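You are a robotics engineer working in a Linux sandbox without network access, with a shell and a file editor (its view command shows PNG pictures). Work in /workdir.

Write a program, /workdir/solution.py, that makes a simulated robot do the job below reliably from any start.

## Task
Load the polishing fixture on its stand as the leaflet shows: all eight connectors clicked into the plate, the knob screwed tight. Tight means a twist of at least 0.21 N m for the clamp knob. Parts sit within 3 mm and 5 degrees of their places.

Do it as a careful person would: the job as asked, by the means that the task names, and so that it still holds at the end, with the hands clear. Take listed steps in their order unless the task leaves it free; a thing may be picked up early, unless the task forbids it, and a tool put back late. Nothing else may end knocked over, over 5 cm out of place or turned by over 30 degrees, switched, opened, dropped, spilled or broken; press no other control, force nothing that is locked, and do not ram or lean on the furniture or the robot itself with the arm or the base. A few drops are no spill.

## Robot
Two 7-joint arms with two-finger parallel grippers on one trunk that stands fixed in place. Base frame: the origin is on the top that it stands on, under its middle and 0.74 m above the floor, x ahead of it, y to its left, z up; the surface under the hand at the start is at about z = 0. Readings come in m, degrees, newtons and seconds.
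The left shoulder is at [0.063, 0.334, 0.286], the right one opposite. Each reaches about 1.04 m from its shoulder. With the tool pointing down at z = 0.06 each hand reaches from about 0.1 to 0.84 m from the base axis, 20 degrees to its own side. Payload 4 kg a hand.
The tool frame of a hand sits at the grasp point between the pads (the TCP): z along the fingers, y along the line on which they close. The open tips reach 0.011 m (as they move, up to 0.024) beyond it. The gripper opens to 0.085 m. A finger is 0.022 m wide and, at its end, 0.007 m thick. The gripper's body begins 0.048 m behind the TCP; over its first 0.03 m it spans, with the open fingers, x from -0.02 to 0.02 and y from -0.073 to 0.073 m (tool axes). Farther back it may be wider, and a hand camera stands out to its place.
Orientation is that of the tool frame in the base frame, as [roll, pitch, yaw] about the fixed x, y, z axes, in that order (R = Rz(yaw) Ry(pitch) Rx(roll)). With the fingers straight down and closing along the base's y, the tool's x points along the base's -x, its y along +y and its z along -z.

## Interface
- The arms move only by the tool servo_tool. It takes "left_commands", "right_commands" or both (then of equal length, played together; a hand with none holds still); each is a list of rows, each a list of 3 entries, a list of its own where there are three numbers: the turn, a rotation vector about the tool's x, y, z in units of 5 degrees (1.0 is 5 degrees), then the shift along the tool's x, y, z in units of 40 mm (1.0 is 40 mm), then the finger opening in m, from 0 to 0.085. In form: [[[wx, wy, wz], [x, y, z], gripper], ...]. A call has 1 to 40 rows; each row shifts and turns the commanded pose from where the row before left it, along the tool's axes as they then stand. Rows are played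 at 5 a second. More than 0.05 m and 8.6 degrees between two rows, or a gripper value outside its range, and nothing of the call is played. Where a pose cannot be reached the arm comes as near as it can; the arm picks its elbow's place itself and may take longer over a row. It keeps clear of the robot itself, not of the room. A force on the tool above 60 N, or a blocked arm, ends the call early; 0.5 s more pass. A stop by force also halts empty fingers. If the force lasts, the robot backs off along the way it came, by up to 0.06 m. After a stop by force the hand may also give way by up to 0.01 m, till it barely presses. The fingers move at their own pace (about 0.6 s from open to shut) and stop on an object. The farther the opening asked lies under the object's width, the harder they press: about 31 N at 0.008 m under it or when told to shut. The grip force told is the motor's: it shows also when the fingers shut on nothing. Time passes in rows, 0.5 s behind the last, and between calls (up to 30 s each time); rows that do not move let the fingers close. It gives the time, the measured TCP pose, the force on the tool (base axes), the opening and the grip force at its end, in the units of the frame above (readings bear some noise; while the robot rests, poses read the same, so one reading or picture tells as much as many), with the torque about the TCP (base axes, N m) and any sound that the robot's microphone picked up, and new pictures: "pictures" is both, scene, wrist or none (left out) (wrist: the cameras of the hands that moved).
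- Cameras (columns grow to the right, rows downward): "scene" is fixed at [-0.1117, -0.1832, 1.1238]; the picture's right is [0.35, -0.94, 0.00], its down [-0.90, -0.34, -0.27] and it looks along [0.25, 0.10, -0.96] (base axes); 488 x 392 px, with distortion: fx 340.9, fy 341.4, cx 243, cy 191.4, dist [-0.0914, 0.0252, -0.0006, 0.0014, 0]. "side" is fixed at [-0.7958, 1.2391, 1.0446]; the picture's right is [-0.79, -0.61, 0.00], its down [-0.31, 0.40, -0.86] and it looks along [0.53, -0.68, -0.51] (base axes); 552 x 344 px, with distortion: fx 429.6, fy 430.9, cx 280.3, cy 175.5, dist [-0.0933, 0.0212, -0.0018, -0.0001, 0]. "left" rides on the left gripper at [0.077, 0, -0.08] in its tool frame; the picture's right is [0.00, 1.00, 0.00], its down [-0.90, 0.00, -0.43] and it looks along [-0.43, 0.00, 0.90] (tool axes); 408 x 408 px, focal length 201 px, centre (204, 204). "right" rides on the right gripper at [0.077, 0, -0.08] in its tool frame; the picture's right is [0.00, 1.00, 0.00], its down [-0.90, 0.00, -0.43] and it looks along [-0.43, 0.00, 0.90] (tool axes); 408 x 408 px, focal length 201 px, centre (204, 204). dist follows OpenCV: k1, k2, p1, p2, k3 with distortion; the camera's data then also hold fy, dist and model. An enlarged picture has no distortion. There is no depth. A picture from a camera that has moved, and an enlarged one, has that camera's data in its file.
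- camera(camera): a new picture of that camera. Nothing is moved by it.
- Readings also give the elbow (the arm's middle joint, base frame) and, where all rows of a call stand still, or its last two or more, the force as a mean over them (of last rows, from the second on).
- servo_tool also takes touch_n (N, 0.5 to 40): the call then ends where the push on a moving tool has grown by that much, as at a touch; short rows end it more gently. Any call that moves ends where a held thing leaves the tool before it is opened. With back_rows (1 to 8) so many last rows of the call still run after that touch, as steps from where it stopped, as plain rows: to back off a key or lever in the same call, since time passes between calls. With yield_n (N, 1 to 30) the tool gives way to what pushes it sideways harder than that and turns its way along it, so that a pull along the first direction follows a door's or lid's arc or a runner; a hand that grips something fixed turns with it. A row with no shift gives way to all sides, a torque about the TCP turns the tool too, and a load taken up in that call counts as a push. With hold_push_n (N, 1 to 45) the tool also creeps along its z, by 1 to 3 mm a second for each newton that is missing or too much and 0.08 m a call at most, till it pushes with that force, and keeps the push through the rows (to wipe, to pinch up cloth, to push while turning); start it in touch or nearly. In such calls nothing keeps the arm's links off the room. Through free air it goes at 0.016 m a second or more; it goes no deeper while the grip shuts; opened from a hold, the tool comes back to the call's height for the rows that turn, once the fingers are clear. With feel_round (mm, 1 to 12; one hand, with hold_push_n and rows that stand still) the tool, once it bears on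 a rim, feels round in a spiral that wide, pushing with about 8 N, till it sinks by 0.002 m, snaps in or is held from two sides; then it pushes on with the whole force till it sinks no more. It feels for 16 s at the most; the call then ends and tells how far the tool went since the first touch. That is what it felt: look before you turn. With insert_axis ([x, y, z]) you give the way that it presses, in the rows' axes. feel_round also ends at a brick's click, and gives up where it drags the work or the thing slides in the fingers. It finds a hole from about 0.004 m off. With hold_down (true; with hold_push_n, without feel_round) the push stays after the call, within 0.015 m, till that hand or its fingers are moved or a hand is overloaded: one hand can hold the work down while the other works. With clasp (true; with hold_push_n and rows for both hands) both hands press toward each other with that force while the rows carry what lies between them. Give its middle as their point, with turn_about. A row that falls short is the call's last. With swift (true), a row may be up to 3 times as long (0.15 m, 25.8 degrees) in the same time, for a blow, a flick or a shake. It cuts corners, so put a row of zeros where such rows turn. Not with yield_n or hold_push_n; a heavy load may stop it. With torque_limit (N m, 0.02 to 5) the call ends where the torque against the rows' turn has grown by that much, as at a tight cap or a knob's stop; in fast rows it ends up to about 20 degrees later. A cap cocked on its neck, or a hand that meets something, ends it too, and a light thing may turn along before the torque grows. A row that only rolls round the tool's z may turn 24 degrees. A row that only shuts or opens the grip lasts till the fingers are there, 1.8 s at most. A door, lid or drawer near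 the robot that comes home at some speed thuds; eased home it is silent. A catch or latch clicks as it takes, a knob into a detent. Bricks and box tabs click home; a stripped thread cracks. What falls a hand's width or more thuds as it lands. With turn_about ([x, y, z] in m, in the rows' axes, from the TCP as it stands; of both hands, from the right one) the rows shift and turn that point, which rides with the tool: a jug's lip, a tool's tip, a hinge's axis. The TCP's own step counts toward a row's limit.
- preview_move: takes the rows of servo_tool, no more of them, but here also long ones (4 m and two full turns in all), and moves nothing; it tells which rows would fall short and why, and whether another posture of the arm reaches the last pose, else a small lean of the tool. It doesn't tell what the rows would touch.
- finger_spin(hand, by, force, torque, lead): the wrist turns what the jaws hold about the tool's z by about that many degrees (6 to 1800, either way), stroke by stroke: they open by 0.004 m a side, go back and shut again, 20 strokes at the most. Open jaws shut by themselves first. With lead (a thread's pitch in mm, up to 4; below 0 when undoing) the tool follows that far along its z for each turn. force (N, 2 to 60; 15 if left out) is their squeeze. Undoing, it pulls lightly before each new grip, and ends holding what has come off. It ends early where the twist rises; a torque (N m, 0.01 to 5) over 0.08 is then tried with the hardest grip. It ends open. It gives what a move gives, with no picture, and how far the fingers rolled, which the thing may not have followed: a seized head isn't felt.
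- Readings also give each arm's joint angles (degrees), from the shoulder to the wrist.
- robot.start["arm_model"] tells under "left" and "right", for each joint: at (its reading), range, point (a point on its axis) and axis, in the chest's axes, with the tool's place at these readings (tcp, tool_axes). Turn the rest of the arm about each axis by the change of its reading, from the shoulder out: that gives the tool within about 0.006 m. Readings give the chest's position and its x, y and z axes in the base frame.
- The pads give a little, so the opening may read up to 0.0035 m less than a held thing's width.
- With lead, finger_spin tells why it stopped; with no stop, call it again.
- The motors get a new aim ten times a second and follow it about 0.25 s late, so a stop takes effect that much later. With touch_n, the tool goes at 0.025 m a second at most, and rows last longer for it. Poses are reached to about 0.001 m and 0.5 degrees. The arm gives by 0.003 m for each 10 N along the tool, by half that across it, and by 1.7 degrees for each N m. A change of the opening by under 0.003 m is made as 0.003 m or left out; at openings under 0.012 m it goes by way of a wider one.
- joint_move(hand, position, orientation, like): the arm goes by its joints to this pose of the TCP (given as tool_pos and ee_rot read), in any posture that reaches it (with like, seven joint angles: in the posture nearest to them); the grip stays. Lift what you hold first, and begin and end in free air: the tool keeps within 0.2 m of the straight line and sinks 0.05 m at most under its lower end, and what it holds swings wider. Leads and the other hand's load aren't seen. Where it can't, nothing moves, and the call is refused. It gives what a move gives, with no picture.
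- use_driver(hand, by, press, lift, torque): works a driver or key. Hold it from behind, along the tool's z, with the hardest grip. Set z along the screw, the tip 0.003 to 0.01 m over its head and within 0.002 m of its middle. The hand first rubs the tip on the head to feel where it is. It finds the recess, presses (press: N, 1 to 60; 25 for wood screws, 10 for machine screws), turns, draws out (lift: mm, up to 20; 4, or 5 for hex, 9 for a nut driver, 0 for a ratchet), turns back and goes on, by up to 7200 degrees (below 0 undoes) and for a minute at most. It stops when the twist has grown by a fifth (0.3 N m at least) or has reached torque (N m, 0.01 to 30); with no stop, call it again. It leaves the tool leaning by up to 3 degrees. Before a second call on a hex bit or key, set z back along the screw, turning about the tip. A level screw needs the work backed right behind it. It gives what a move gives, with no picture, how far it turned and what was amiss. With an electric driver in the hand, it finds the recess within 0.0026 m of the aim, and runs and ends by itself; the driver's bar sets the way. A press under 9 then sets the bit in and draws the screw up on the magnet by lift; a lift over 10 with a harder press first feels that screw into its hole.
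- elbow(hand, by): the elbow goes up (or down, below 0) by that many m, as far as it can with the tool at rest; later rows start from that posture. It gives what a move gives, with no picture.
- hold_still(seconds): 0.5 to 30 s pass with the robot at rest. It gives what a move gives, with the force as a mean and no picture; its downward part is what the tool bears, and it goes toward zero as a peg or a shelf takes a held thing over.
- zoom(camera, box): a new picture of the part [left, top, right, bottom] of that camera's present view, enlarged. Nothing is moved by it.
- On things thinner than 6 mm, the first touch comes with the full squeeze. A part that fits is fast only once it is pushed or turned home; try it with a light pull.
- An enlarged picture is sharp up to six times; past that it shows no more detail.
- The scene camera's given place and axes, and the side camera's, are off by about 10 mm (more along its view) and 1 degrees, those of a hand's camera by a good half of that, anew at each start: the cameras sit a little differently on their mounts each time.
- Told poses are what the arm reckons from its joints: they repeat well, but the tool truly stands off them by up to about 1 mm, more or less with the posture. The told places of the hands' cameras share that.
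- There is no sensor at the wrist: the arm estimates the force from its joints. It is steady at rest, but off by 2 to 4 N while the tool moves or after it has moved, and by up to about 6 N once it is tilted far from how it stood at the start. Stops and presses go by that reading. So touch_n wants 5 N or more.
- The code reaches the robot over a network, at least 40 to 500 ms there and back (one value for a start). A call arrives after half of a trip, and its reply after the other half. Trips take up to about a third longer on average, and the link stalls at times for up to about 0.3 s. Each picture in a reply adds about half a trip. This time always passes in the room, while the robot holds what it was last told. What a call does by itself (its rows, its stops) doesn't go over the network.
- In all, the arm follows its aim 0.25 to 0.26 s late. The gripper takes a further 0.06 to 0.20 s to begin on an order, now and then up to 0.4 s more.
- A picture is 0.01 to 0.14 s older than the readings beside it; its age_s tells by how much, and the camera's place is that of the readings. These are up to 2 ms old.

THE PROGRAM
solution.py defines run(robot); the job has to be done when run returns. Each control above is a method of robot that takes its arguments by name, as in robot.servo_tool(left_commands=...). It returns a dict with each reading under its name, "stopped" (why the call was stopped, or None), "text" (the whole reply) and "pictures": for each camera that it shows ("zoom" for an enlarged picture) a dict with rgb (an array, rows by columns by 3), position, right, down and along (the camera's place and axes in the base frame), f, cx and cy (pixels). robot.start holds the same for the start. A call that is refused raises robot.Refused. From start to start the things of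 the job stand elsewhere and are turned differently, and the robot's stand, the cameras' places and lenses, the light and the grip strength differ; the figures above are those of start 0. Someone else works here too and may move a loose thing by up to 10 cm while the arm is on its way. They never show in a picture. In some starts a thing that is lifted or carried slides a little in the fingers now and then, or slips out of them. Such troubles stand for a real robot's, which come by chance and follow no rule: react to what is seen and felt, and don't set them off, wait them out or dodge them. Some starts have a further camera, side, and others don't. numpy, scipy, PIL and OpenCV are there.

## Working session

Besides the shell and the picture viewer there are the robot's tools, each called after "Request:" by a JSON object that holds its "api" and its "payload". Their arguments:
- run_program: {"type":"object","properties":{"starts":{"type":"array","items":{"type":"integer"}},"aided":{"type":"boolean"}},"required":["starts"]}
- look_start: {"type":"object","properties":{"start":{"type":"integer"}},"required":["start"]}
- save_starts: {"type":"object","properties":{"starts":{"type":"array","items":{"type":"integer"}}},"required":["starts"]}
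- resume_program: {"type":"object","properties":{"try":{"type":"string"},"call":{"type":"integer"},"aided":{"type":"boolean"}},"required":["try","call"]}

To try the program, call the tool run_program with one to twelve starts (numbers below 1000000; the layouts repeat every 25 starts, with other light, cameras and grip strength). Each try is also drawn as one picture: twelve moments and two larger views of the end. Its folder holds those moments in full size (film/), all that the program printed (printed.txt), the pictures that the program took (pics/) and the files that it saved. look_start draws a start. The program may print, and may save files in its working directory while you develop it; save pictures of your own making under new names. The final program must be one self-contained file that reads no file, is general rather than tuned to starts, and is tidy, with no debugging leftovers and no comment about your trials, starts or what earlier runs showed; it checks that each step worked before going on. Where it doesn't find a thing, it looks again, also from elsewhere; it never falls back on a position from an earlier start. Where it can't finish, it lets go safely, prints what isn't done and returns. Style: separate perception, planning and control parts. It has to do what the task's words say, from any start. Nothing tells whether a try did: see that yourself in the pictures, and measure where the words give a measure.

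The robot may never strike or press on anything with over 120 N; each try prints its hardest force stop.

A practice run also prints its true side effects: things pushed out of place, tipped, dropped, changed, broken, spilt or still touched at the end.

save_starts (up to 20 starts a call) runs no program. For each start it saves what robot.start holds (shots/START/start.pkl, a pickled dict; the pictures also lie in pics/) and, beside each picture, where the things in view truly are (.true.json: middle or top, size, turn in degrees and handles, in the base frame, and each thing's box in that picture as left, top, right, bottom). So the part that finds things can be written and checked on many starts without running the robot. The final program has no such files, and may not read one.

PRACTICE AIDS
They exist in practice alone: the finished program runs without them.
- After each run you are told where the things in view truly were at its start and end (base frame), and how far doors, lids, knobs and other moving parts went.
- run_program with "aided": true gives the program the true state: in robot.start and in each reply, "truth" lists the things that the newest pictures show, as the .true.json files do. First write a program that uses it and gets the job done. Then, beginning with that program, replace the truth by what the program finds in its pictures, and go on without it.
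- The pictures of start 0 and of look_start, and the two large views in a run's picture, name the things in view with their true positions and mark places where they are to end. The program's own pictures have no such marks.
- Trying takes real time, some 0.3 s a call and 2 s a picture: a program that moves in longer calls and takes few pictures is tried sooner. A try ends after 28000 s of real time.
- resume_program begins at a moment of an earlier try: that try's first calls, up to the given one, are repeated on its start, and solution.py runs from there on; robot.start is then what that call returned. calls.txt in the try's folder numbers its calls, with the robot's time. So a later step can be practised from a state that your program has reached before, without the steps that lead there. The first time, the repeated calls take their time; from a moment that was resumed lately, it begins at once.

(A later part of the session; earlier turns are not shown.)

```bash
cd /workdir && ls runs | tail -14 && grep -n "feel\|Setback\|PRINT" runs/031_start57/debug.txt | cut -c1-220 | head -30; cat debug.py
```

```text
030_start4
030_start5
031_start51
031_start52
031_start55
031_start56
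031_start57
031_start59
031_start60
031_start63
031_start64
031_start66
031_start68
031_start69
107:[110 t142]   servo r {'hold_push_n': 9, 'feel_round': 3} [ 300.8 -183.9   78.5] F[1.  0.3 0. ] g9.1 it sank and bears again, or is held from two sides ['the right tool went since the first touch: [0.0027, -0.0031, -0
109:[111 t144] PRINT Setback: the connector doesn't find its socket.
113:[112 t144] PRINT Setback: the polishing plate isn't seen in its place.
118:[114 t145] PRINT Setback: the polishing plate isn't seen in its place.
122:[115 t145] PRINT Setback: the polishing plate isn't seen in its place.
126:[116 t145] PRINT Setback: the polishing plate isn't seen in its place.
130:[117 t145] PRINT Setback: the polishing plate isn't seen in its place.
134:[118 t145] PRINT Setback: the polishing plate isn't seen in its place.
138:[119 t145] PRINT Setback: the polishing plate isn't seen in its place.
142:[120 t145] PRINT Setback: the polishing plate isn't seen in its place.
146:[121 t145] PRINT Setback: the polishing plate isn't seen in its place.
150:[122 t145] PRINT Setback: the polishing plate isn't seen in its place.
154:[123 t145] PRINT Setback: the polishing plate isn't seen in its place.
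158:[124 t145] PRINT Setback: the polishing plate isn't seen in its place.
162:[125 t145] PRINT Setback: the polishing plate isn't seen in its place.
166:[126 t145] PRINT Setback: the polishing plate isn't seen in its place.
170:[127 t145] PRINT Setback: the polishing plate isn't seen in its place.
174:[128 t145] PRINT Setback: the polishing plate isn't seen in its place.
178:[129 t145] PRINT Setback: the polishing plate isn't seen in its place.
182:[130 t145] PRINT Setback: the polishing plate isn't seen in its place.
186:[131 t145] PRINT Setback: the polishing plate isn't seen in its place.
190:[132 t145] PRINT Setback: the polishing plate isn't seen in its place.
191:[132 t145] PRINT Stopped (Failure): too many setbacks in a row.
204:[144 t164] PRINT Not done: the far four connectors, the near four connectors, the boot guide, the large ring weight, the small ring weight, the clamp knob.


# ---- practice only ----
import pickle, traceback, time
np.set_printoptions(precision=2, suppress=True, linewidth=200)
_F = open("debug.txt", "w"); _LOG = []; _N = dict(calls=0, t=0.0, pics=0); _print = print
def _say(*a): _print(f"[{_N['calls']} t{_N['t']:.0f}]", *a, file=_F); _F.flush()
def print(*a): _say("PRINT", *a); _print(*a)
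def _d(P): return f"{P[:3,3]/MM} y{yaw_of(P):.1f} l{turn_vector(P[:3,:3]@turning((0,0,-yaw_of(P))))[:2]}"
class _Robot:
    def __init__(s, r): s._r = r; s.start = r.start; s.Refused = r.Refused
    def __getattr__(s, name):
        def call(**k):
            _N["calls"] += 1
            try: r = getattr(s._r, name)(**k)
            except s.Refused as e: _say("REFUSED", name, e, np.round(k.get("like", 0)), np.round(np.multiply(k.get("position", 0), 1e3))); raise
            _N["t"] = r.get("t", _N["t"])
            side = k.get("hand") or next((x[:-9] for x in k if x.endswith("_commands")), None)
            if name == "preview_move":
                if "fall short" in r["text"]: _say("preview", r["text"][:400])
            elif side:
                extra = [l for l in r["text"].split("\n") if not l.startswith(("left_", "right_", "chest", "t:", "right joints allow", "left joints allow"))]
                opt = {a: b for a, b in k.items() if a not in ("hand", "position", "orientation", "like", "pictures", "insert_axis") and not a.endswith("_commands")}
                e = f" dq{np.abs(np.array(r[side+'_joint angles'])-k['like']).max():.0f} q{np.array(r[side+'_joint angles']).round()}" if name == "joint_move" else ""
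                _say(f"  {name[:5]} {side[0]} {opt or ''} {np.array(r[side+'_tool_pos'])*1e3} F{np.array(r[side+'_force'])} g{r[side+'_finger_gap']*1e3:.1f}{e}", (r["stopped"] or "").split("; the commanded")[0].replace("the force on the tool changed by as much as was asked", "TOUCH").split("hand): ")[-1], [l for l in extra if not l.startswith("stopped in row")] or "", f"T{r[side+'_torque']}" if name == "finger_spin" else "")
            return r
        return call
def _wrap(owner, name, after=None, before=None):
    f = owner[name] if isinstance(owner, dict) else getattr(owner, name)
    def g(*a, **k):
        if before: before(*a, **k)
        r = f(*a, **k)
        if after: after(r, *a, **k)
        return r
    if isinstance(owner, dict): owner[name] = g
    else: setattr(owner, name, g)
def _view(v, cam, pic):
    _N["pics"] += 1; v.n = _N["pics"]
    _LOG.append(dict(n=v.n, call=_N["calls"], cam=cam.name, pose=v.pose, tool=v.tool, gap=v.gap, fits=[],
                     pic={k: x for k, x in pic.items() if k != "rgb"}, jpg=cv2.imencode(".png", pic["rgb"][..., ::-1])[1].tobytes()))
_wrap(Camera, "view", _view)
def _fit(tag):
    def after(f, view, kind, pose, *a, **k):
        _LOG[view.n - 1]["fits"].append((tag, kind.name, pose, f.pose, f.score))
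        if tag == "held": _say(f"  held#{view.n} {kind.name} d{(inverse(view.tool)@f.pose)[:3,3]/MM-(inverse(view.tool)@pose)[:3,3]/MM} r{turn_vector(view.tool[:3,:3].T@f.pose[:3,:3]@pose[:3,:3].T@view.tool[:3,:3])} s{f.score:.2f}/{f.seen:.2f} at {f.pose[:3,3]/MM}")
        elif tag == "askew": _say(f"  askew#{view.n} {kind.name} {_d(f.pose)} s{f.score:.2f}/{f.seen:.2f}")
        elif view.focal[0] > 205 and view.distortion is None or f.score < .5: _say(f"  fit#{view.n} {kind.name} {f.pose[:3,3]/MM} d{(f.pose[:3,3]-pose[:3,3])/MM} y{yaw_of(f.pose):.1f} s{f.score:.2f}/{f.seen:.2f}")
    return after
_wrap(globals(), "fit_on_table", _fit("table")); _wrap(globals(), "fit_held", _fit("held"))
_wrap(globals(), "fit_askew", _fit("askew"))
_wrap(globals(), "find_mount", lambda r, *a: _say("mount", round(r[1], 2), (r[0][:3, 3] - SIGHT_LINE[:3, 3]) / MM))
_wrap(globals(), "find_drift", lambda r, *a: _say("drift", round(r[1], 2)))
_wrap(Lookout, "survey", lambda r, s: _say("WORLD", [(t.kind.name, t.pose[:2, 3].round(3).tolist(), round(yaw_of(t.pose))) for t in s.world.things], "LOST", [t.kind.name for t in s.world.lost]))
def _save(): pickle.dump(_LOG, open("log.pkl", "wb"))
_wrap(Handler, "pick", before=lambda s, arm, st: _say("PICK", st.target.kind.name, arm.side, f"y{st.grasp.yaw} t{st.grasp.tilt} c{st.cost:.0f}", st.target.pose[:3, 3] / MM))
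_wrap(Handler, "place", before=lambda s, arm, st: _say("PLACE", st.target.kind.name, arm.side, f"y{st.grasp.yaw} t{st.grasp.tilt} c{st.cost:.0f}", st.target.pose[:3, 3] / MM, "" if st.target.carrier else "STAGE"))
_work = Job.work
def _work2(s):
    try: _work(s)
    except (Setback, Failure): raise
    except Exception: print(traceback.format_exc()); raise
Job.work = _work2
_run = run
def run(robot):
    try: _run(_Robot(robot))
    except Exception: print(traceback.format_exc())
    finally: _save(); _print("end", _N)
_wrap(globals(), "fit_silhouette", lambda f, vs, near: _say(f"  silh#{vs[0].n},{vs[1].n} mid{apply(f.pose,(0,0,.0275))/MM} lean{lean_of(f.pose):.0f} dir{np.degrees(np.arctan2(f.pose[1,2],f.pose[0,2])):.0f} s{f.score:.2f}/{f.seen:.2f}"))
```

```bash
cd /workdir && cat src/c_parts.py src/e_world.py
```

```text
SOCKET_SPOTS = np.array([48 * heading(22.5 + 45 * k) for k in range(8)])
SLOT_SPOTS = np.array([(42 * (k - 1.5), 0, 0) for k in range(4)])


def slab_edge(length, width, height, chamfer, count, contrast):
    return block_edge((0, 0, chamfer), length, width, height - 2 * chamfer, count, contrast)


def pedestal_edge(height, distance):
    return polygon_edge((0, 0, height), [(11.25 + 22.5 * k, distance, 7.2) for k in range(16)], 2, -1)


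def ring_outline(radius):
    return Outline(circle_edge((0, 0, 13.8), radius - 0.1, 48), circle_edge((0, 0, 14), 6.7, 20, 1, -1),
                   circle_edge((0, 0, 14), 6.7, 20, 0, 1))


STAND_OUTLINE = Outline(slab_edge(160, 110, 8, 2, 18, 1), pedestal_edge(30, 36.3), pedestal_edge(29, 37.3))
PLATE_OUTLINE = Outline(circle_edge((0, 0, 10), 64.92, 80, 0, -1), circle_edge((0, 0, 10), 64.92, 40, 0, 1),
                        *[block_edge(spot + 10 * UP, 15.22, 14.2, 3, 4, 1) for spot in SOCKET_SPOTS],
                        *[circle_edge((side * 26, 0, 10), 4.58, 12) for side in (-1, 1)])
GUIDE_OUTLINE = Outline(circle_edge((0, 0, 4), 62, 80, 0, -1), circle_edge((0, 0, 0), 62, 80, 0, 1),
                        *[circle_edge(spot + 4 * UP, 5.25, 12, 1) for spot in SOCKET_SPOTS])
HOLDER_OUTLINE = Outline(slab_edge(170, 44, 8, 1.5, 10, 0),
                         *[rectangle_edge(spot + 17 * UP, 16.78, 15.8, 4, -1) for spot in SLOT_SPOTS])
KNOB_OUTLINE = Outline(circle_edge((0, 0, 14), 15.5, 60, 1, -1), circle_edge((0, 0, 6), 15.85, 60, 1, 1))
KNOB_CAP_OUTLINE = Outline(circle_edge((0, 0, 17.4), 12.3, 40), circle_edge((0, 0, 16.2), 13.52, 40),
                           circle_edge((0, 0, 6), 15.85, 30, 1, 1))


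def open_fingers_outline(gap):
    """The edges of both open fingertips that the hand's own camera sees, in the tool frame."""
    half = gap / 2 / MM
    pieces = []
    for side in (-1, 1):
        def at(x, out, z):
            return x, side * (half + out), z
        pieces += [line_edge(at(-10.73, 0, -24), at(-10.73, 0, 4), (-1, 0, 0), 20, 1),
                   line_edge(at(-5.5, 0, 11.32), at(5.5, 0, 11.32), (0, 0, 1), 10, 1),
                   line_edge(at(11.24, 1.53, -24.5), at(11.24, 1.5, 3), (0, side, 0), 20, 1),
                   line_edge(at(11.24, 6.57, -24.5), at(11.24, 6.53, -3), (0, side, 0), 16, -1),
                   line_edge(at(11.24, 2, -26), at(11.24, 5.5, -26), (0, 0, 1), 8),
                   line_edge(at(9.7, 1.5, 10), at(9.7, 5.5, 10), (0, 0, 1), 8),
                   line_edge(at(6.5, 14.17, -22), at(6.5, 14.15, -12), (0, side, 0), 8, 1)]
    return Outline(*pieces)


def edge_support(view, channel, outline, poses, reach):
    """For each pose, how well a channel of the picture changes across the outline, reach pixels to either side."""
    grey = cv2.GaussianBlur(channel, None, reach / 2)
    turns = poses[:, :3, :3].transpose(0, 2, 1)
    points, normals = outline.points @ turns + poses[:, None, :3, 3], outline.normals @ turns
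    pixels = view.project(points)
    across = unit(view.project(points + 1e-4 * outline.tangents @ turns) - pixels)[..., ::-1] * (1, -1)
    across *= np.sign(np.sum(across * (view.project(points + 1e-4 * normals) - pixels), axis=-1, keepdims=True)) * reach
    step = sample(grey, pixels + across) - sample(grey, pixels - across)
    step = np.where(outline.contrast == 0, np.abs(step), outline.contrast * step)
    visible = view.shows(pixels) & (outline.facing * np.sum((view.eye - points) * normals, axis=-1) >= 0)
    return np.mean(np.tanh(step / 0.3) * visible, axis=1)


def find_mount(views):
    """Where the camera truly sits on the hand, from enlarged views of the open fingers."""
    outline, tool = open_fingers_outline(views[0].gap), views[0].tool
    for view in views:
        view.free[:] = 1
    across, along = np.arange(-10, 11) * 1.5 * MM, np.arange(-15, 16) * 2 * MM
    fits = []
    for depths in np.array_split(along, 10):
        shifts = np.array(list(itertools.product(across, across, depths))) @ views[0].pose[:3, :3].T
        poses = np.array([shifted(tool, shift) for shift in shifts])
        start = poses[np.argmax(sum(edge_support(view, view.brightness(), outline, poses, 5) for view in views))]
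        fits.append(fit_outline(views, outline, start, (5, 5, 5, 0.7, 0.7, 0.7), (8, 6, 4, 3, 2, 2), tool[:3, :3]))
    best = max(fits, key=lambda fit: fit.score * fit.seen)
    return inverse(best.pose) @ views[0].pose, best.score


def board_outline():
    foot, top, side = np.array(LEAFLET_FOOT), np.array(LEAFLET_TOP), np.array([210.0, 0, 0])
    up = unit(top - foot)
    sides = [line_edge(foot + sign * side + 10 * up, top + sign * side - 10 * up, (sign, 0, 0), 20) for sign in (-1, 1)]
    return Outline(line_edge(foot - 0.95 * side, foot + 0.95 * side, -up, 30),
                   line_edge(top - 0.95 * side, top + 0.95 * side, up, 20), *sides)


LEAFLET_FOOT, LEAFLET_TOP = (0, -96.5, 2), (0, 54.5, 265)


@dataclass(frozen=True, eq=False)
class Kind:
    """What a kind of part looks like.

    size is its length, width and height in mm, and it repeats after period degrees. A round part's
    profile lists radii and heights that enclose it. Its edges stray from its outline by rough mm.
    Shifted lengthwise by one of its echoes, it looks much the same.
    """
    name: str
    size: tuple
    period: float
    outline: Outline
    profile: tuple = ()
    rough: float = 0.3
    echoes: tuple = ()

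    @property
    def is_round(self):
        return bool(self.profile)

    @property
    def radius(self):
        return (self.size[0] if self.is_round else np.hypot(*self.size[:2])) / 2 * MM

    def covers(self, point):
        """Whether a point, given in the part's frame, lies over its footprint."""
        if self.is_round:
            return np.hypot(*point[:2]) < self.radius
        return np.all(np.abs(point[:2]) < np.multiply(self.size[:2], MM / 2))

    def hull(self, grow=0.0):
        """Points that enclose the part, with grow mm to spare."""
        if self.is_round:
            return np.vstack([ring_points(radius + grow, height) for radius, height in self.profile]) * MM
        length, width, height = np.add(self.size, (2 * grow, 2 * grow, grow))
        return box_corners((-length / 2, -width / 2, -grow), (length / 2, width / 2, height)) * MM


STAND = Kind("stand", (160, 110, 40), 180, STAND_OUTLINE)
HOLDER = Kind("connector holder", (170, 44, 17), 180, HOLDER_OUTLINE, echoes=(-42, 42))
PLATE = Kind("polishing plate", (130, 130, 95), 180, PLATE_OUTLINE, ((65, 0), (65, 13), (6, 95)))
GUIDE = Kind("boot guide", (124, 124, 28.5), 45, GUIDE_OUTLINE, ((62, 0), (62, 4), (15, 28.5)))
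LARGE_RING = Kind("large ring weight", (56, 56, 14), 0, ring_outline(28), ((28, 0), (28, 14)))
SMALL_RING = Kind("small ring weight", (42, 42, 14), 0, ring_outline(21), ((21, 0), (21, 14)))
KNOB = Kind("clamp knob", (32, 32, 18), 0, KNOB_OUTLINE, ((16, 0), (16, 18)), 0.5)
CONNECTOR = Kind("connector", (9, 8, 55), 180, None)
LEAFLET = Kind("leaflet", (420, 193, 265), 360, board_outline())


@dataclass(eq=False)
class Thing:
    """A part and its place, in the base frame or in that of what carries it: another part or a hand.

    A part that has never been seen has no place.
    """
    kind: Kind
    place: np.ndarray
    carrier: object = None

    @property
    def pose(self):
        return self.place if self.carrier is None else self.carrier.pose @ self.place

    def put(self, pose, carrier=None):
        self.place, self.carrier = pose if carrier is None else inverse(carrier.pose) @ pose, carrier


@dataclass
class World:
    """What is known of the bench: the things whose places are known, and those that are still to be found."""
    things: list = field(default_factory=list)
    lost: list = field(default_factory=list)
    mat: np.ndarray = None
    partition: np.ndarray = None

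    def all(self, kind):
        return [thing for thing in self.things if thing.kind is kind]

    def one(self, kind):
        return next(iter(self.all(kind)), None)

    def on(self, carrier):
        return [thing for thing in self.things if thing.carrier is carrier]

    def missing(self):
        """The kind of something that is still to be found, or None."""
        return self.lost[0].kind if self.lost else LEAFLET if self.partition is None else None

    def lose(self, thing):
        self.things.remove(thing)
        self.lost.append(thing)

    def find(self, thing, pose, carrier=None):
        thing.put(pose, carrier)
        self.lost.remove(thing)
        self.things.append(thing)
```

```bash
cd /workdir && sed -n 92,116p runs/031_start57/debug.txt | cut -c1-420; echo; grep -h "feel_round" runs/0{26,27,28,29,30,31}_*/debug.txt | cut -c1-330
```

```text
[96 t113]   fit#45 connector holder [ 299.88 -436.7    -0.52] d[-0.16  0.44 -0.52] y105.4 s0.87/1.00
[98 t115]   servo r  [ 293.8 -415.6   95.8] F[ 1.6 -1.6  1.8] g16.7   
[99 t115]   fit#46 connector holder [ 300.01 -436.65   -0.39] d[ 0.13  0.06 -0.39] y105.5 s0.78/1.00
[100 t118]   servo r {'touch_n': 9} [ 294.  -415.8   48.5] F[ 1.7 -0.8  1.7] g16.7   
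[101 t120]   servo r  [ 294.6 -416.6   48.6] F[ 1.6 -0.7  2. ] g8.7   
[102 t122]   servo r  [ 294.8 -415.4  186.1] F[ 0.8 -1.3  1.1] g8.7   
[102 t122] PLACE connector right y270 t0 c5 [ 298.69 -180.54   33.58] 
[103 t126]   joint r  [ 298.4 -180.4  185.8] F[ 1.  -1.   0.4] g8.7 dq2 q[-10.  11. -48. 124.  10.  49. -43.]   
[104 t126]   held#47 connector d[ 0.3   0.05 -0.  ] r[ 0.01 -0.   -0.  ] s0.52/0.44 at [ 298.56 -180.38  144.81]
[104 t126]   fit#47 polishing plate [ 253.71 -198.93   30.6 ] d[-0.68  0.11  0.6 ] y90.0 s0.94/0.72
[106 t128]   servo r  [ 296.9 -179.9   98.5] F[ 2.1 -1.9  1.7] g8.7   
[107 t128]   held#48 connector d[ 0.23 -0.2   0.  ] r[-0.   -0.   -0.02] s0.60/0.45 at [ 297.29 -179.68   57.51]
[107 t128]   fit#48 polishing plate [ 253.6  -198.94   30.5 ] d[-0.11 -0.01  0.5 ] y89.9 s0.91/0.43
[108 t129]   servo r  [ 297.3 -180.3   91.7] F[ 1.9 -1.2  2.2] g8.7   
[109 t131]   servo r {'touch_n': 8} [ 297.9 -180.1   84.9] F[ 1.9 -1.4  0.6] g8.7 TOUCH  
[110 t142]   servo r {'hold_push_n': 9, 'feel_round': 3} [ 300.8 -183.9   78.5] F[1.  0.3 0. ] g9.1 it sank and bears again, or is held from two sides ['the right tool went since the first touch: [0.0027, -0.0031, -0.0043]'] 
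[111 t144]   servo r  [ 301.2 -183.6  186.6] F[ 2.1 -1.4 -4.4] g9.1   
[111 t144] PRINT Setback: the connector doesn't find its socket.
[111 t144] PLACE connector right y0 t0 c5 [ 297.98 -180.65   33.5 ] 
[112 t144]   held#49 connector d[ 3.17 -0.14 -2.25] r[ 0.11  7.5  -0.12] s0.54/0.48 at [ 304.96 -182.55  147.89]
[112 t144]   fit#49 polishing plate [ 253.59 -198.75   30.06] d[-0.01  0.19  0.06] y91.9 s0.10/0.68
[112 t144] PRINT Setback: the polishing plate isn't seen in its place.
[112 t144] PLACE connector right y0 t0 c8 [ 297.98 -180.65   33.5 ] 
[113 t145]   joint r  [ 299.8 -180.5  184.3] F[ 1.5 -0.7 -3.3] g9.1 dq1 q[ -8.  16. -45. 119.   9.  56. -41.]   
[114 t145]   held#50 connector d[ 0.23 -0.04 -0.03] r[ 0.16  0.   -0.07] s0.54/0.49 at [ 298.58 -180.36  145.42]

[87 t142]   servo r {'hold_push_n': 9, 'feel_round': 3} [223.8  93.4  79.1] F[1.7 0.5 0.3] g8.0 it sank and bears again, or is held from two sides ['the right tool went since the first touch: [-0.0002, -0.0012, -0.005]'] 
[57 t81]   servo r {'hold_push_n': 9, 'feel_round': 3} [ 297.9 -117.5   78.9] F[-0.4 -1.7 -0.3] g9.2 it sank and bears again, or is held from two sides ['the right tool went since the first touch: [-0.0027, 0.0017, -0.0038]'] 
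[143 t211]   servo l {'hold_push_n': 9, 'feel_round': 3} [ 271.4 -143.3   76.9] F[-0.5 -0.7  0.7] g8.1 it sank and bears again, or is held from two sides ['the left tool went since the first touch: [-0.0029, 0.0007, -0.0061]'] 
[91 t153]   servo r {'hold_push_n': 9, 'feel_round': 3} [271.8  46.   74.6] F[1.  0.2 2.8] g8.0 it sank and bears again, or is held from two sides ['the right tool went since the first touch: [-0.002, 0.0009, -0.0048]', 'heard: snap'] 
[249 t431]   servo l {'hold_push_n': 9, 'feel_round': 3} [210.3  19.3  76. ] F[ 3.  -0.1 10.5] g8.8  ['the left tool went since the first touch: [-0.0004, 0.0014, -0.0047]'] 
[171 t203]   servo r {'hold_push_n': 9, 'feel_round': 3} [236.8  43.5  80. ] F[-0.7  1.4  0.6] g8.1 it sank and bears again, or is held from two sides ['the right tool went since the first touch: [0.001, 0.0017, -0.007]'] 
[82 t104]   servo r {'hold_push_n': 9, 'feel_round': 3} [ 302.  -183.8   79.1] F[-1.6  0.8  2.7] g8.6 it sank and bears again, or is held from two sides ['the right tool went since the first touch: [0.0012, -0.0028, -0.0019]'] 
[90 t120]   servo r {'hold_push_n': 9, 'feel_round': 3} [273.6  44.7  78.1] F[ 0.3  0.1 -0.1] g7.9 it sank and bears again, or is held from two sides ['the right tool went since the first touch: [0.0001, 0.0002, -0.0052]'] 
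[137 t200]   servo r {'hold_push_n': 9, 'feel_round': 3} [298.2 -16.5  74.7] F[-2.1  0.6 -1.1] g8.8 it sank and bears again, or is held from two sides ['the right tool went since the first touch: [-0.0009, 0.0014, -0.0045]', 'heard: snap'] 
[235 t378]   servo l {'hold_push_n': 9, 'feel_round': 3} [236.6 -44.4  76.4] F[-2.5 -3.3  4.3] g7.9  ['the left tool went since the first touch: [-0.0005, 0.0002, -0.0041]'] 
[257 t430]   servo l {'hold_push_n': 9, 'feel_round': 3} [208.1  18.   78.8] F[-1.3  0.1  0.1] g9.2 it sank and bears again, or is held from two sides ['the left tool went since the first touch: [-0.003, -0.0014, -0.0042]'] 
[286 t500]   servo r {'hold_push_n': 9, 'feel_round': 3} [256.   -1.3 118.6] F[-12.2   0.2   7.2] g28.8  ['the right tool went since the first touch: [0.0008, -0.0018, -0.0009]'] 
[296 t530]   servo r {'hold_push_n': 9, 'feel_round': 3} [253.8   0.7  91.1] F[-2.3 -0.9 -0.6] g28.8 it sank and bears again, or is held from two sides ['the right tool went since the first touch: [-0.0019, 0.001, -0.0281]'] 
[84 t123]   servo r {'hold_push_n': 9, 'feel_round': 3} [ 297.7 -261.8   77.2] F[-0.5 -0.8  0.5] g7.9 it sank and bears again, or is held from two sides ['the right tool went since the first touch: [0.0012, -0.0002, -0.0044]'] 
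[257 t401]   servo l {'hold_push_n': 9, 'feel_round': 3} [ 206.1 -260.    76. ] F[-1.2 -2.8  8.8] g8.9  ['the left tool went since the first touch: [-0.0006, 0.0014, -0.0046]'] 
[303 t498]   servo l {'hold_push_n': 9, 'feel_round': 3} [ 231.5 -286.3   77.9] F[-4.1 -2.   8.9] g8.9  ['the left tool went since the first touch: [-0.0004, 0.0006, -0.0043]'] 
[191 t282]   servo l {'hold_push_n': 9, 'feel_round': 3} [ 236.3 -245.    79.3] F[-0.4  7.3 11.4] g7.9  ['the left tool went since the first touch: [-0.0011, -0.0001, -0.0074]'] 
[114 t135]   servo r {'hold_push_n': 9, 'feel_round': 3} [298.7  18.8  78.6] F[1.  1.3 3. ] g8.7 it sank and bears again, or is held from two sides ['the right tool went since the first touch: [0.0002, 0.0004, -0.0053]'] 
[395 t622]   servo l {'hold_push_n': 9, 'feel_round': 3} [236.  -44.6  78. ] F[ 1.5 -0.7  2.4] g8.2 it sank and bears again, or is held from two sides ['the left tool went since the first touch: [0.0012, 0.0001, -0.0063]'] 
[162 t204]   servo r {'hold_push_n': 9, 'feel_round': 3} [299.8 -84.   75.5] F[-3.5  6.3  5.9] g8.9  ['the right tool went since the first touch: [0.001, -0.0023, -0.0039]'] 
[210 t265]   servo r {'hold_push_n': 9, 'feel_round': 3} [272.4 -56.6  74.8] F[0.5 1.4 0.5] g7.9 it sank and bears again, or is held from two sides ['the right tool went since the first touch: [-0.0016, -0.0009, -0.0043]', 'heard: snap'] 
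[341 t447]   servo r {'hold_push_n': 9, 'feel_round': 3} [ 298.7 -120.6   75.6] F[ 1.6  1.4 -1.6] g8.9 it sank and bears again, or is held from two sides ['the right tool went since the first touch: [-0.0021, -0.0003, -0.0089]'] 
[390 t649]   servo r {'hold_push_n': 9, 'feel_round': 3} [185.3   7.5  79.9] F[1.1 0.6 0.3] g8.0 it sank and bears again, or is held from two sides ['the right tool went since the first touch: [-0.0017, 0.0026, -0.0067]'] 
[266 t348]   servo l {'hold_push_n': 9, 'feel_round': 3} [236.9 -44.3  73.8] F[-2.2 -0.5 -0.5] g8.1 it sank and bears again, or is held from two sides ['the left tool went since the first touch: [0.0006, 0.0006, -0.0051]', 'heard: snap'] 
[356 t476]   servo l {'hold_push_n': 9, 'feel_round': 3} [ 248.3 -243.3  123. ] F[-0.2 -4.8  8.6] g29.2  ['the left tool went since the first touch: [-0.0001, 0.0009, -0.0012]'] 
[365 t501]   servo l {'hold_push_n': 9, 'feel_round': 3} [ 248.1 -243.5  122.7] F[ 3.4 -3.9  5.6] g29.2  ['the left tool went since the first touch: [-0.0006, 0.0009, -0.0002]'] 
[375 t528]   servo l {'hold_push_n': 9, 'feel_round': 3} [ 249.8 -244.5  122.1] F[-2.6  3.6 10.5] g29.2  ['the left tool went since the first touch: [0.0013, -0.0001, -0.0003]'] 
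[384 t553]   servo l {'hold_push_n': 9, 'feel_round': 3} [ 248.7 -242.5  122.1] F[-1.6 -7.3  6.6] g29.2  ['the left tool went since the first touch: [-0.001, 0.0026, 0.0002]'] 
[394 t579]   servo l {'hold_push_n': 9, 'feel_round': 3} [ 249.5 -246.1  121.8] F[0.5 3.6 7. ] g29.2  ['the left tool went since the first touch: [0.0007, -0.0017, 0.0001]'] 
[403 t605]   servo l {'hold_push_n': 9, 'feel_round': 3} [ 247.4 -244.4  122.1] F[0.7 0.7 7.9] g28.9  ['the left tool went since the first touch: [-0.0011, 0.0012, 0.0007]'] 
[414 t631]   servo l {'hold_push_n': 9, 'feel_round': 3} [ 247.6 -242.6  121.1] F[-0.4 -2.8  7.8] g29.2  ['the left tool went since the first touch: [0.0003, 0.0014, 0.0]'] 
[423 t657]   servo l {'hold_push_n': 9, 'feel_round': 3} [ 249.8 -244.6  121. ] F[-2.3  1.5  8.8] g28.9  ['the left tool went since the first touch: [0.0012, -0.0019, -0.0002]'] 
[433 t683]   servo l {'hold_push_n': 9, 'feel_round': 3} [ 249.3 -245.1  120.7] F[0.  6.1 6.3] g28.9  ['the left tool went since the first touch: [0.0008, -0.0013, -0.0001]'] 
[442 t693]   servo l {'hold_push_n': 9, 'feel_round': 3} [ 248.4 -245.4  120.6] F[ 0.7 -0.1  1.1] g28.9 it sank and bears again, or is held from two sides ['the left tool went since the first touch: [0.0, 0.0006, -0.0244]'] 
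[452 t720]   servo l {'hold_push_n': 9, 'feel_round': 3} [ 249.7 -245.3  120.4] F[-2.7  3.5  7.5] g28.9  ['the left tool went since the first touch: [0.0014, -0.0003, -0.0001]'] 
[461 t745]   servo l {'hold_push_n': 9, 'feel_round': 3} [ 248.4 -244.1  120.6] F[ 0.8 -1.8  6.6] g28.9  ['the left tool went since the first touch: [-0.0014, 0.0006, 0.0003]'] 
[471 t772]   servo l {'hold_push_n': 9, 'feel_round': 3} [ 248.7 -243.6  120.2] F[ 0.1 -1.8  8.6] g28.9  ['the left tool went since the first touch: [0.001, 0.0, -0.0001]'] 
[480 t797]   servo l {'hold_push_n': 9, 'feel_round': 3} [ 250.  -244.1  120.2] F[-5.4  1.4  9.1] g28.9  ['the left tool went since the first touch: [0.0009, -0.0011, -0.0001]'] 
[490 t824]   servo l {'hold_push_n': 9, 'feel_round': 3} [ 250.4 -245.7  120.3] F[-4.   4.8  7.4] g28.9  ['the left tool went since the first touch: [0.0016, -0.0015, 0.0003]'] 
[499 t849]   servo l {'hold_push_n': 9, 'feel_round': 3} [ 248.6 -245.2  119.6] F[-1.2  0.9  5.6] g28.9  ['the left tool went since the first touch: [0.0002, -0.0003, -0.0001]'] 
[509 t875]   servo l {'hold_push_n': 9, 'feel_round': 3} [ 250.9 -242.   120.3] F[-8.4 -6.2  7.8] g28.9  ['the left tool went since the first touch: [0.0023, 0.0022, 0.0007]'] 
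[519 t901]   servo l {'hold_push_n': 9, 'feel_round': 3} [ 250.9 -243.9  119.7] F[-8.3 -0.7  8.9] g28.9  ['the left tool went since the first touch: [0.0025, 0.0008, 0.0005]'] 
[62 t82]   servo l {'hold_push_n': 9, 'feel_round': 3} [ 273.4 -156.3   76.9] F[0.1 2.1 7.7] g8.0  ['the left tool went since the first touch: [0.0, 0.0, -0.0059]'] 
[55 t84]   servo r {'hold_push_n': 9, 'feel_round': 3} [275.2 -44.2  78.5] F[-0.6  0.6  1.2] g7.9 it sank and bears again, or is held from two sides ['the right tool went since the first touch: [-0.0001, -0.001, -0.006]'] 
[149 t228]   servo r {'hold_push_n': 9, 'feel_round': 3} [237.1 -44.2  77.5] F[1.3 5.8 8.2] g7.9  ['the right tool went since the first touch: [0.0002, -0.0008, -0.0039]'] 
[195 t300]   servo r {'hold_push_n': 9, 'feel_round': 3} [213.5 -17.3  78.4] F[1.2 1.3 1.2] g8.9 it sank and bears again, or is held from two sides ['the right tool went since the first touch: [0.0024, 0.0002, -0.0034]'] 
[222 t359]   servo l {'hold_push_n': 9, 'feel_round': 3} [209.3  16.9  77.3] F[6.  2.1 7.3] g8.9  ['the left tool went since the first touch: [-0.0023, -0.0004, -0.0064]'] 
[110 t142]   servo r {'hold_push_n': 9, 'feel_round': 3} [ 300.8 -183.9   78.5] F[1.  0.3 0. ] g9.1 it sank and bears again, or is held from two sides ['the right tool went since the first touch: [0.0027, -0.0031, -0.0043]'] 
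[101 t148]   servo r {'hold_push_n': 9, 'feel_round': 3} [296.8  17.6  76.8] F[-1.   2.4 -0.1] g8.7 it sank and bears again, or is held from two sides ['the right tool went since the first touch: [-0.0024, -0.0001, -0.0029]'] 
[150 t226]   servo l {'hold_push_n': 9, 'feel_round': 3} [ 235.5 -143.1   74.4] F[ 0.4 -2.8 -0.9] g8.0 it sank and bears again, or is held from two sides ['the left tool went since the first touch: [0.0006, 0.0021, -0.0093]', 'heard: snap'] 
[240 t356]   servo r {'hold_push_n': 9, 'feel_round': 3} [186.5  52.5  76.5] F[ 5.8  7.2 11. ] g7.9  ['the right tool went since the first touch: [0.0006, -0.0032, -0.0044]'] 
[264 t406]   servo l {'hold_push_n': 9, 'feel_round': 3} [206.7 100.5 118.9] F[-0.1 -1.8  0.8] g28.8 it sank and bears again, or is held from two sides ['the left tool went since the first touch: [0.0008, 0.0009, -0.0002]'] 
[273 t432]   servo l {'hold_push_n': 9, 'feel_round': 3} [206.   99.8  91.6] F[ 0.5  0.5 -0.3] g28.8 it sank and bears again, or is held from two sides ['the left tool went since the first touch: [-0.0003, -0.0009, -0.0275]'] 
[177 t275]   servo l {'hold_push_n': 9, 'feel_round': 3} [ 206.8 -226.4   78.3] F[-0.6  1.9  7.5] g8.0  ['the left tool went since the first touch: [0.0005, -0.0006, -0.0047]'] 
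[294 t492]   servo l {'hold_push_n': 9, 'feel_round': 3} [ 251.5 -245.   119.3] F[-1.1  1.8 -1.3] g28.8 it sank and bears again, or is held from two sides ['the left tool went since the first touch: [-0.0001, -0.0002, -0.0002]'] 
[304 t513]   servo l {'hold_push_n': 9, 'feel_round': 3} [ 249.7 -243.2   91.7] F[ 2.2 -1.2  0.4] g28.8 it sank and bears again, or is held from two sides ['the left tool went since the first touch: [-0.0014, 0.0016, -0.0009]'] 
[57 t87]   servo r {'hold_push_n': 9, 'feel_round': 3} [ 300.8 -117.5   79.6] F[-0.1 -0.3  0.1] g8.8 it sank and bears again, or is held from two sides ['the right tool went since the first touch: [0.0001, -0.0004, -0.0057]'] 
[207 t344]   servo l {'hold_push_n': 9, 'feel_round': 3} [236.5 -58.2  79.5] F[ 1.  -1.9 -0.8] g8.0 it sank and bears again, or is held from two sides ['the left tool went since the first touch: [0.0002, -0.0035, -0.0037]'] 
[273 t470]   servo l {'hold_push_n': 9, 'feel_round': 3} [256.  -99.9 117.5] F[-8.6  3.4  7.5] g28.8  ['the left tool went since the first touch: [0.0009, 0.0006, -0.0003]'] 
```

```bash
cd /workdir && cat src/d2_conn.py
```

```text
CONNECTOR_BODY = np.vstack([box_corners((-2.6, -2.1, 0), (2.6, 2.1, 1)), box_corners((-3.8, -3.3, 24), (3.8, 3.3, 25)),
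                            box_corners((-4.5, -3.5, 1.9), (4.5, 3.5, 24.3)), box_corners((-4, -4, 1.9), (4, 4, 24.3))])
CONNECTOR_BOOT = np.vstack([ring_points(4.0, 26), ring_points(3.9, 34), ring_points(1.8, 55)])


def connector_outline(view, pose):
    """The silhouette of a connector's body and boot tip as this view sees it."""
    eye = apply(inverse(pose), view.eye) / MM

    def pixels(points):
        return view.project(apply(pose, points * MM)).astype(np.float32)

    rows = []
    for piece, other in ((CONNECTOR_BODY, CONNECTOR_BOOT), (CONNECTOR_BOOT, CONNECTOR_BODY)):
        corners, cover = piece[cv2.convexHull(pixels(piece), returnPoints=False)[:, 0]], cv2.convexHull(pixels(other))
        for start, end in zip(corners, np.roll(corners, 1, axis=0)):
            count = round(np.linalg.norm(end - start) / (1.8 if abs(end[2] - start[2]) > 5 else 0.7))
            if count and (piece is CONNECTOR_BODY or start[2] == end[2] == 55):
                normal, inset = unit(np.cross(end - start, eye - start)), (end - start) / count / 2
                normal *= np.sign(normal @ (start - piece.mean(axis=0)))
                edge = line_edge(start + inset, end - inset, normal, count)
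                rows += [row for row, pixel in zip(edge, pixels(edge[:, :3]))
                         if cv2.pointPolygonTest(cover, tuple(map(float, pixel)), True) < -2]
    return Outline(*rows)


def shows_connector(view, pose):
    """Whether the view is blue along a connector at this pose; None if it can't see there."""
    pixels = view.project(apply(pose, np.outer(np.linspace(14, 42, 15), UP) * MM))
    pixels = pixels[view.shows(pixels)]
    return bool(sample(view.is_blue(), pixels[None]).mean() > 0.4) if len(pixels) > 5 else None


def bluest_spot(view, near, reach):
    """The point of the table, within reach of a pose, that looks bluest in the view."""
    steps = np.arange(-reach, reach, 1.5 * MM)
    points = np.stack(np.broadcast_arrays(near[0, 3] + steps, near[1, 3] + steps[:, None], 0.0), axis=-1)
    pixels = view.project(points)
    blue = cv2.GaussianBlur(sample(view.is_blue(), pixels) * view.shows(pixels), None, 6)
    return points[np.unravel_index(blue.argmax(), blue.shape)]


def fit_silhouette(views, near):
    """Fit a connector near a point to how far the blue in each view reaches in every direction.

    It is more likely to stand or lie on the mat than to rest on something else.
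    """
    bearings, corners = ring_points(1.0, 0, 24)[:, :2].T, np.vstack([CONNECTOR_BODY[8:], CONNECTOR_BOOT]) * MM
    blues = [np.argwhere(ndimage.binary_opening(view.is_blue() * view.free, iterations=2))[:, ::-1] for view in views]
    if min(map(len, blues)) < 100:
        return Fit(frame(near), 0.0, 0.0)
    reaches = [np.max(pixels @ bearings, axis=0) + 0.5 for pixels in blues]

    def posed(values):
        shift, yaw, lean = values[:3] * MM, *values[3:]
        return upright(*near + shift, yaw) @ frame(turn=turning((0, -lean, 0))) @ frame(-20 * MM * UP)

    def compare(values):
        """By how many mm the connector would reach too far, and where that can be seen."""
        misses, shown = [], []
        for view, reach in zip(views, reaches):
            pixels = view.project(apply(posed(values), corners))
            misses += [(np.max(pixels @ bearings, axis=0) - reach) / view.pixels_per_mm(near)]
            shown += [view.shows(pixels[np.argmax(pixels @ bearings, axis=0)])]
        return np.concatenate(misses), np.concatenate(shown)

    def weighed(values):
        misses, shown = compare(values)
        return misses * np.where(shown | (misses < 0), 1, 0.05)

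    def refined(values, free):
        for scale in (5, 0.4):
            found = least_squares(lambda change: weighed(values + free * change), np.zeros(5),
                                  loss="cauchy", f_scale=scale, max_nfev=30)
            values = values + free * found.x
        return values

    def rated(values, doubt):
        misses, shown = compare(values)
        return Fit(posed(values), np.mean(shown / (1 + (misses / 0.8) ** 4)) - doubt, shown.mean())

    starts = [(0, 0, 20, 0, 0), (0, 0, 20, 45, 0), *[(0, 0, 4, yaw, 90) for yaw in range(0, 360, 60)]]
    resting = [refined(np.array(start), np.array([1, 1, 0, 1, 0])) for start in starts]
    fits = [rated(values, 0) for values in resting] + [rated(refined(values, 1), 0.12) for values in resting]
    best = max(fits, key=lambda fit: fit.score)
    return replace(best, pose=shifted(best.pose, max(-apply(best.pose, corners)[:, 2].min(), 0) * UP))


def slid_poses(tool, pose, step):
    """The poses of a held part that has slid sideways and down (mm) and swung between the pads, and those amounts."""
    pads = frame(apply(tool, (0, 0, 0.018)), np.column_stack([np.cross(UP, tool[:3, 1]), tool[:3, 1], -UP]))
    ranges = np.arange(-6, 6.1, step), np.arange(-8, 16.1, step), np.arange(-10, 10.1, step) * 3
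    slides = np.stack(np.meshgrid(*ranges), axis=-1).reshape(-1, 3)
    moves = np.tile(np.eye(4), (len(slides), 1, 1))
    moves[:, :3, :3], moves[:, [0, 2], 3] = rotations(np.eye(3)[1], slides[:, 2]), slides[:, :2] * MM
    return pads @ moves @ np.linalg.inv(pads) @ pose, slides


def fit_between_pads(view, outline, pose, reach, twist, loose):
    """One view hardly tells a part's depth, so its height and its swing are kept unless it is loose."""
    scale = view.pixels_per_mm(pose[:3, 3])
    windows = np.maximum(np.array([reach, 0.6 * reach, 0.7, 0.4, 0.3]) * scale, 2)
    axes = np.column_stack([unit(np.cross(UP, view.tool[:3, 1])), view.tool[:3, 1], UP])
    spread = (1.5, 0.8, 1.5 * loose, 1.0, 3 * loose, twist)
    return fit_outline([view], outline, pose, spread, windows, axes, max(0.7, 0.2 * scale))


def connector_support(view, poses):
    """For each pose, how well the blue between the fingers begins and ends where that connector would.

    Its body fills three lines side by side, which a connector in the background doesn't. The top face of its boot
    is left out, because it may shine grey.
    """
    eye, step = apply(inverse(view.tool), view.eye), 0.05
    bearings = np.arange(15, 75, step)
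    middle = np.outer(eye[2] + eye[0] / np.tan(np.radians(bearings)), UP)
    pixels = view.project(apply(view.tool, [middle + (0, y * MM, 0) for y in (0, -3.3, 3.3)]))
    blue = sample(view.is_blue(), pixels)
    slope = ndimage.gaussian_filter1d(np.log(sample(view.image, pixels) + 15), 2, axis=1, order=1)
    edge = np.tanh(np.linalg.norm(slope, axis=2) / 0.06)
    edge = 0.4 * edge + 0.6 * ndimage.maximum_filter1d(edge, 15)
    local = inverse(view.tool) @ poses
    corners = np.vstack([CONNECTOR_BODY, CONNECTOR_BOOT[::4]]) * MM
    x, z = (local[:, axis, :3] @ corners.T + local[:, axis, 3:] - eye[axis] for axis in (0, 2))
    spans = np.clip((np.degrees(np.arctan2(-x, z)) - bearings[0]) / step, 15, len(bearings) - 16).astype(int)
    foot, face, tip = spans.min(axis=1), spans[:, -4:].min(axis=1) - 8, spans.max(axis=1)
    total, wide = np.cumsum(blue[0]), blue.min(axis=0)
    share = (total[face] - total[foot]) / np.maximum(face - foot, 20)
    at_foot = edge.max(axis=0)[foot] + 0.7 * (wide[foot + 14] - wide[foot - 14])
    at_tip = edge[0, tip] - 0.4 * blue[0, tip + 14]
    return 4 * share + at_foot + at_tip


STEADY, AT_KNOWN_HEIGHT, ANY_SLIDE = (1.5, 0, 0), (3, 0, 9), (6, 16, 30)


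def fit_held_connector(view, pose, leeway):
    """leeway limits how far it may have slid sideways, slid down and swung. Seen end on, it doesn't show that.

    One that is held across the fingers isn't measured.
    """
    if view.tool[:3, 2] @ pose[:3, 2] > -0.66:
        return Fit(pose, 0.0, 0.0)
    poses, slides = slid_poses(view.tool, pose, 0.5)
    unlikely = 0.15 * np.linalg.norm(slides / (1.5, 6, 10), axis=1)
    unlikely += 0.6 * (leeway is ANY_SLIDE) * np.any(np.abs(slides) > STEADY, axis=1)
    unlikely[np.any(np.abs(slides) > leeway, axis=1)] = np.inf
    end_on = unit(view.eye - pose[:3, 3]) @ pose[:3, 2] > np.cos(np.radians(12))
    start = pose if end_on else poses[np.argmax(connector_support(view, poses) - unlikely)]
    view = copy.copy(view)
    view.free = np.ones_like(view.free)
    pad = (-11, 36), (11, 36), (11, 2), (6, -0.5), (-11, 0)
    for side in (-1, 1):
        view.hide(apply(view.tool, [(x * MM, side * (view.gap / 2 + out * MM), finger_reach(view.gap) - back * MM)
                                    for x, back in pad for out in (-0.7, 7)]))
    return fit_between_pads(view, connector_outline(view, start), start, 1.2, 0.5, False)


def at_height(eye, pose, height):
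    """The pose moved along the line of sight, which leaves it looking the same, until it has this height."""
    sight = pose[:3, 3] - eye
    return shifted(pose, sight * (height - pose[2, 3]) / sight[2])


def has_slid(before, after):
    """Whether two measures of a held part differ by more than their scatter."""
    swing, shift = np.linalg.norm((after - before)[:3, 2:], axis=0)
    return shift > 1.6 * MM or swing > np.radians(2.8)


def fit_held(view, kind, pose, leeway=ANY_SLIDE):
    """Fit a part that was last seen at this pose in the fingers. A round one may also have rolled between the pads."""
    if kind is CONNECTOR:
        return fit_held_connector(view, pose, leeway)
    outline = KNOB_CAP_OUTLINE if kind is KNOB else kind.outline

    def bettered(fit, starts):
        others = [fit_between_pads(view, outline, start, 2.5, 2, True) for start in starts]
        return max([fit, *others], key=lambda one: one.score + 0.1 * (one is fit))

    steady, slid = (fit_between_pads(view, outline, pose, 2.5, 2, loose) for loose in (False, True))
    if slid.score < 0.7:
        poses = slid_poses(view.tool, pose, 2)[0]
        reach = max(1.5, 1.2 * view.pixels_per_mm(pose[:3, 3]))
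        slid = bettered(slid, poses[np.argsort(-edge_support(view, view.brightness(), outline, poses, reach))[:8]])
    if slid.score < 0.7 and kind.period:
        slid = bettered(slid, [slid.pose @ upright(0, 0, 0, yaw) for yaw in range(-21, 22, 3)])
    if has_slid(pose, slid.pose) and (slid.score > steady.score + 0.05 or has_slid(pose, steady.pose)):
        return slid
    return slid if slid.score > steady.score + 0.15 else steady
```

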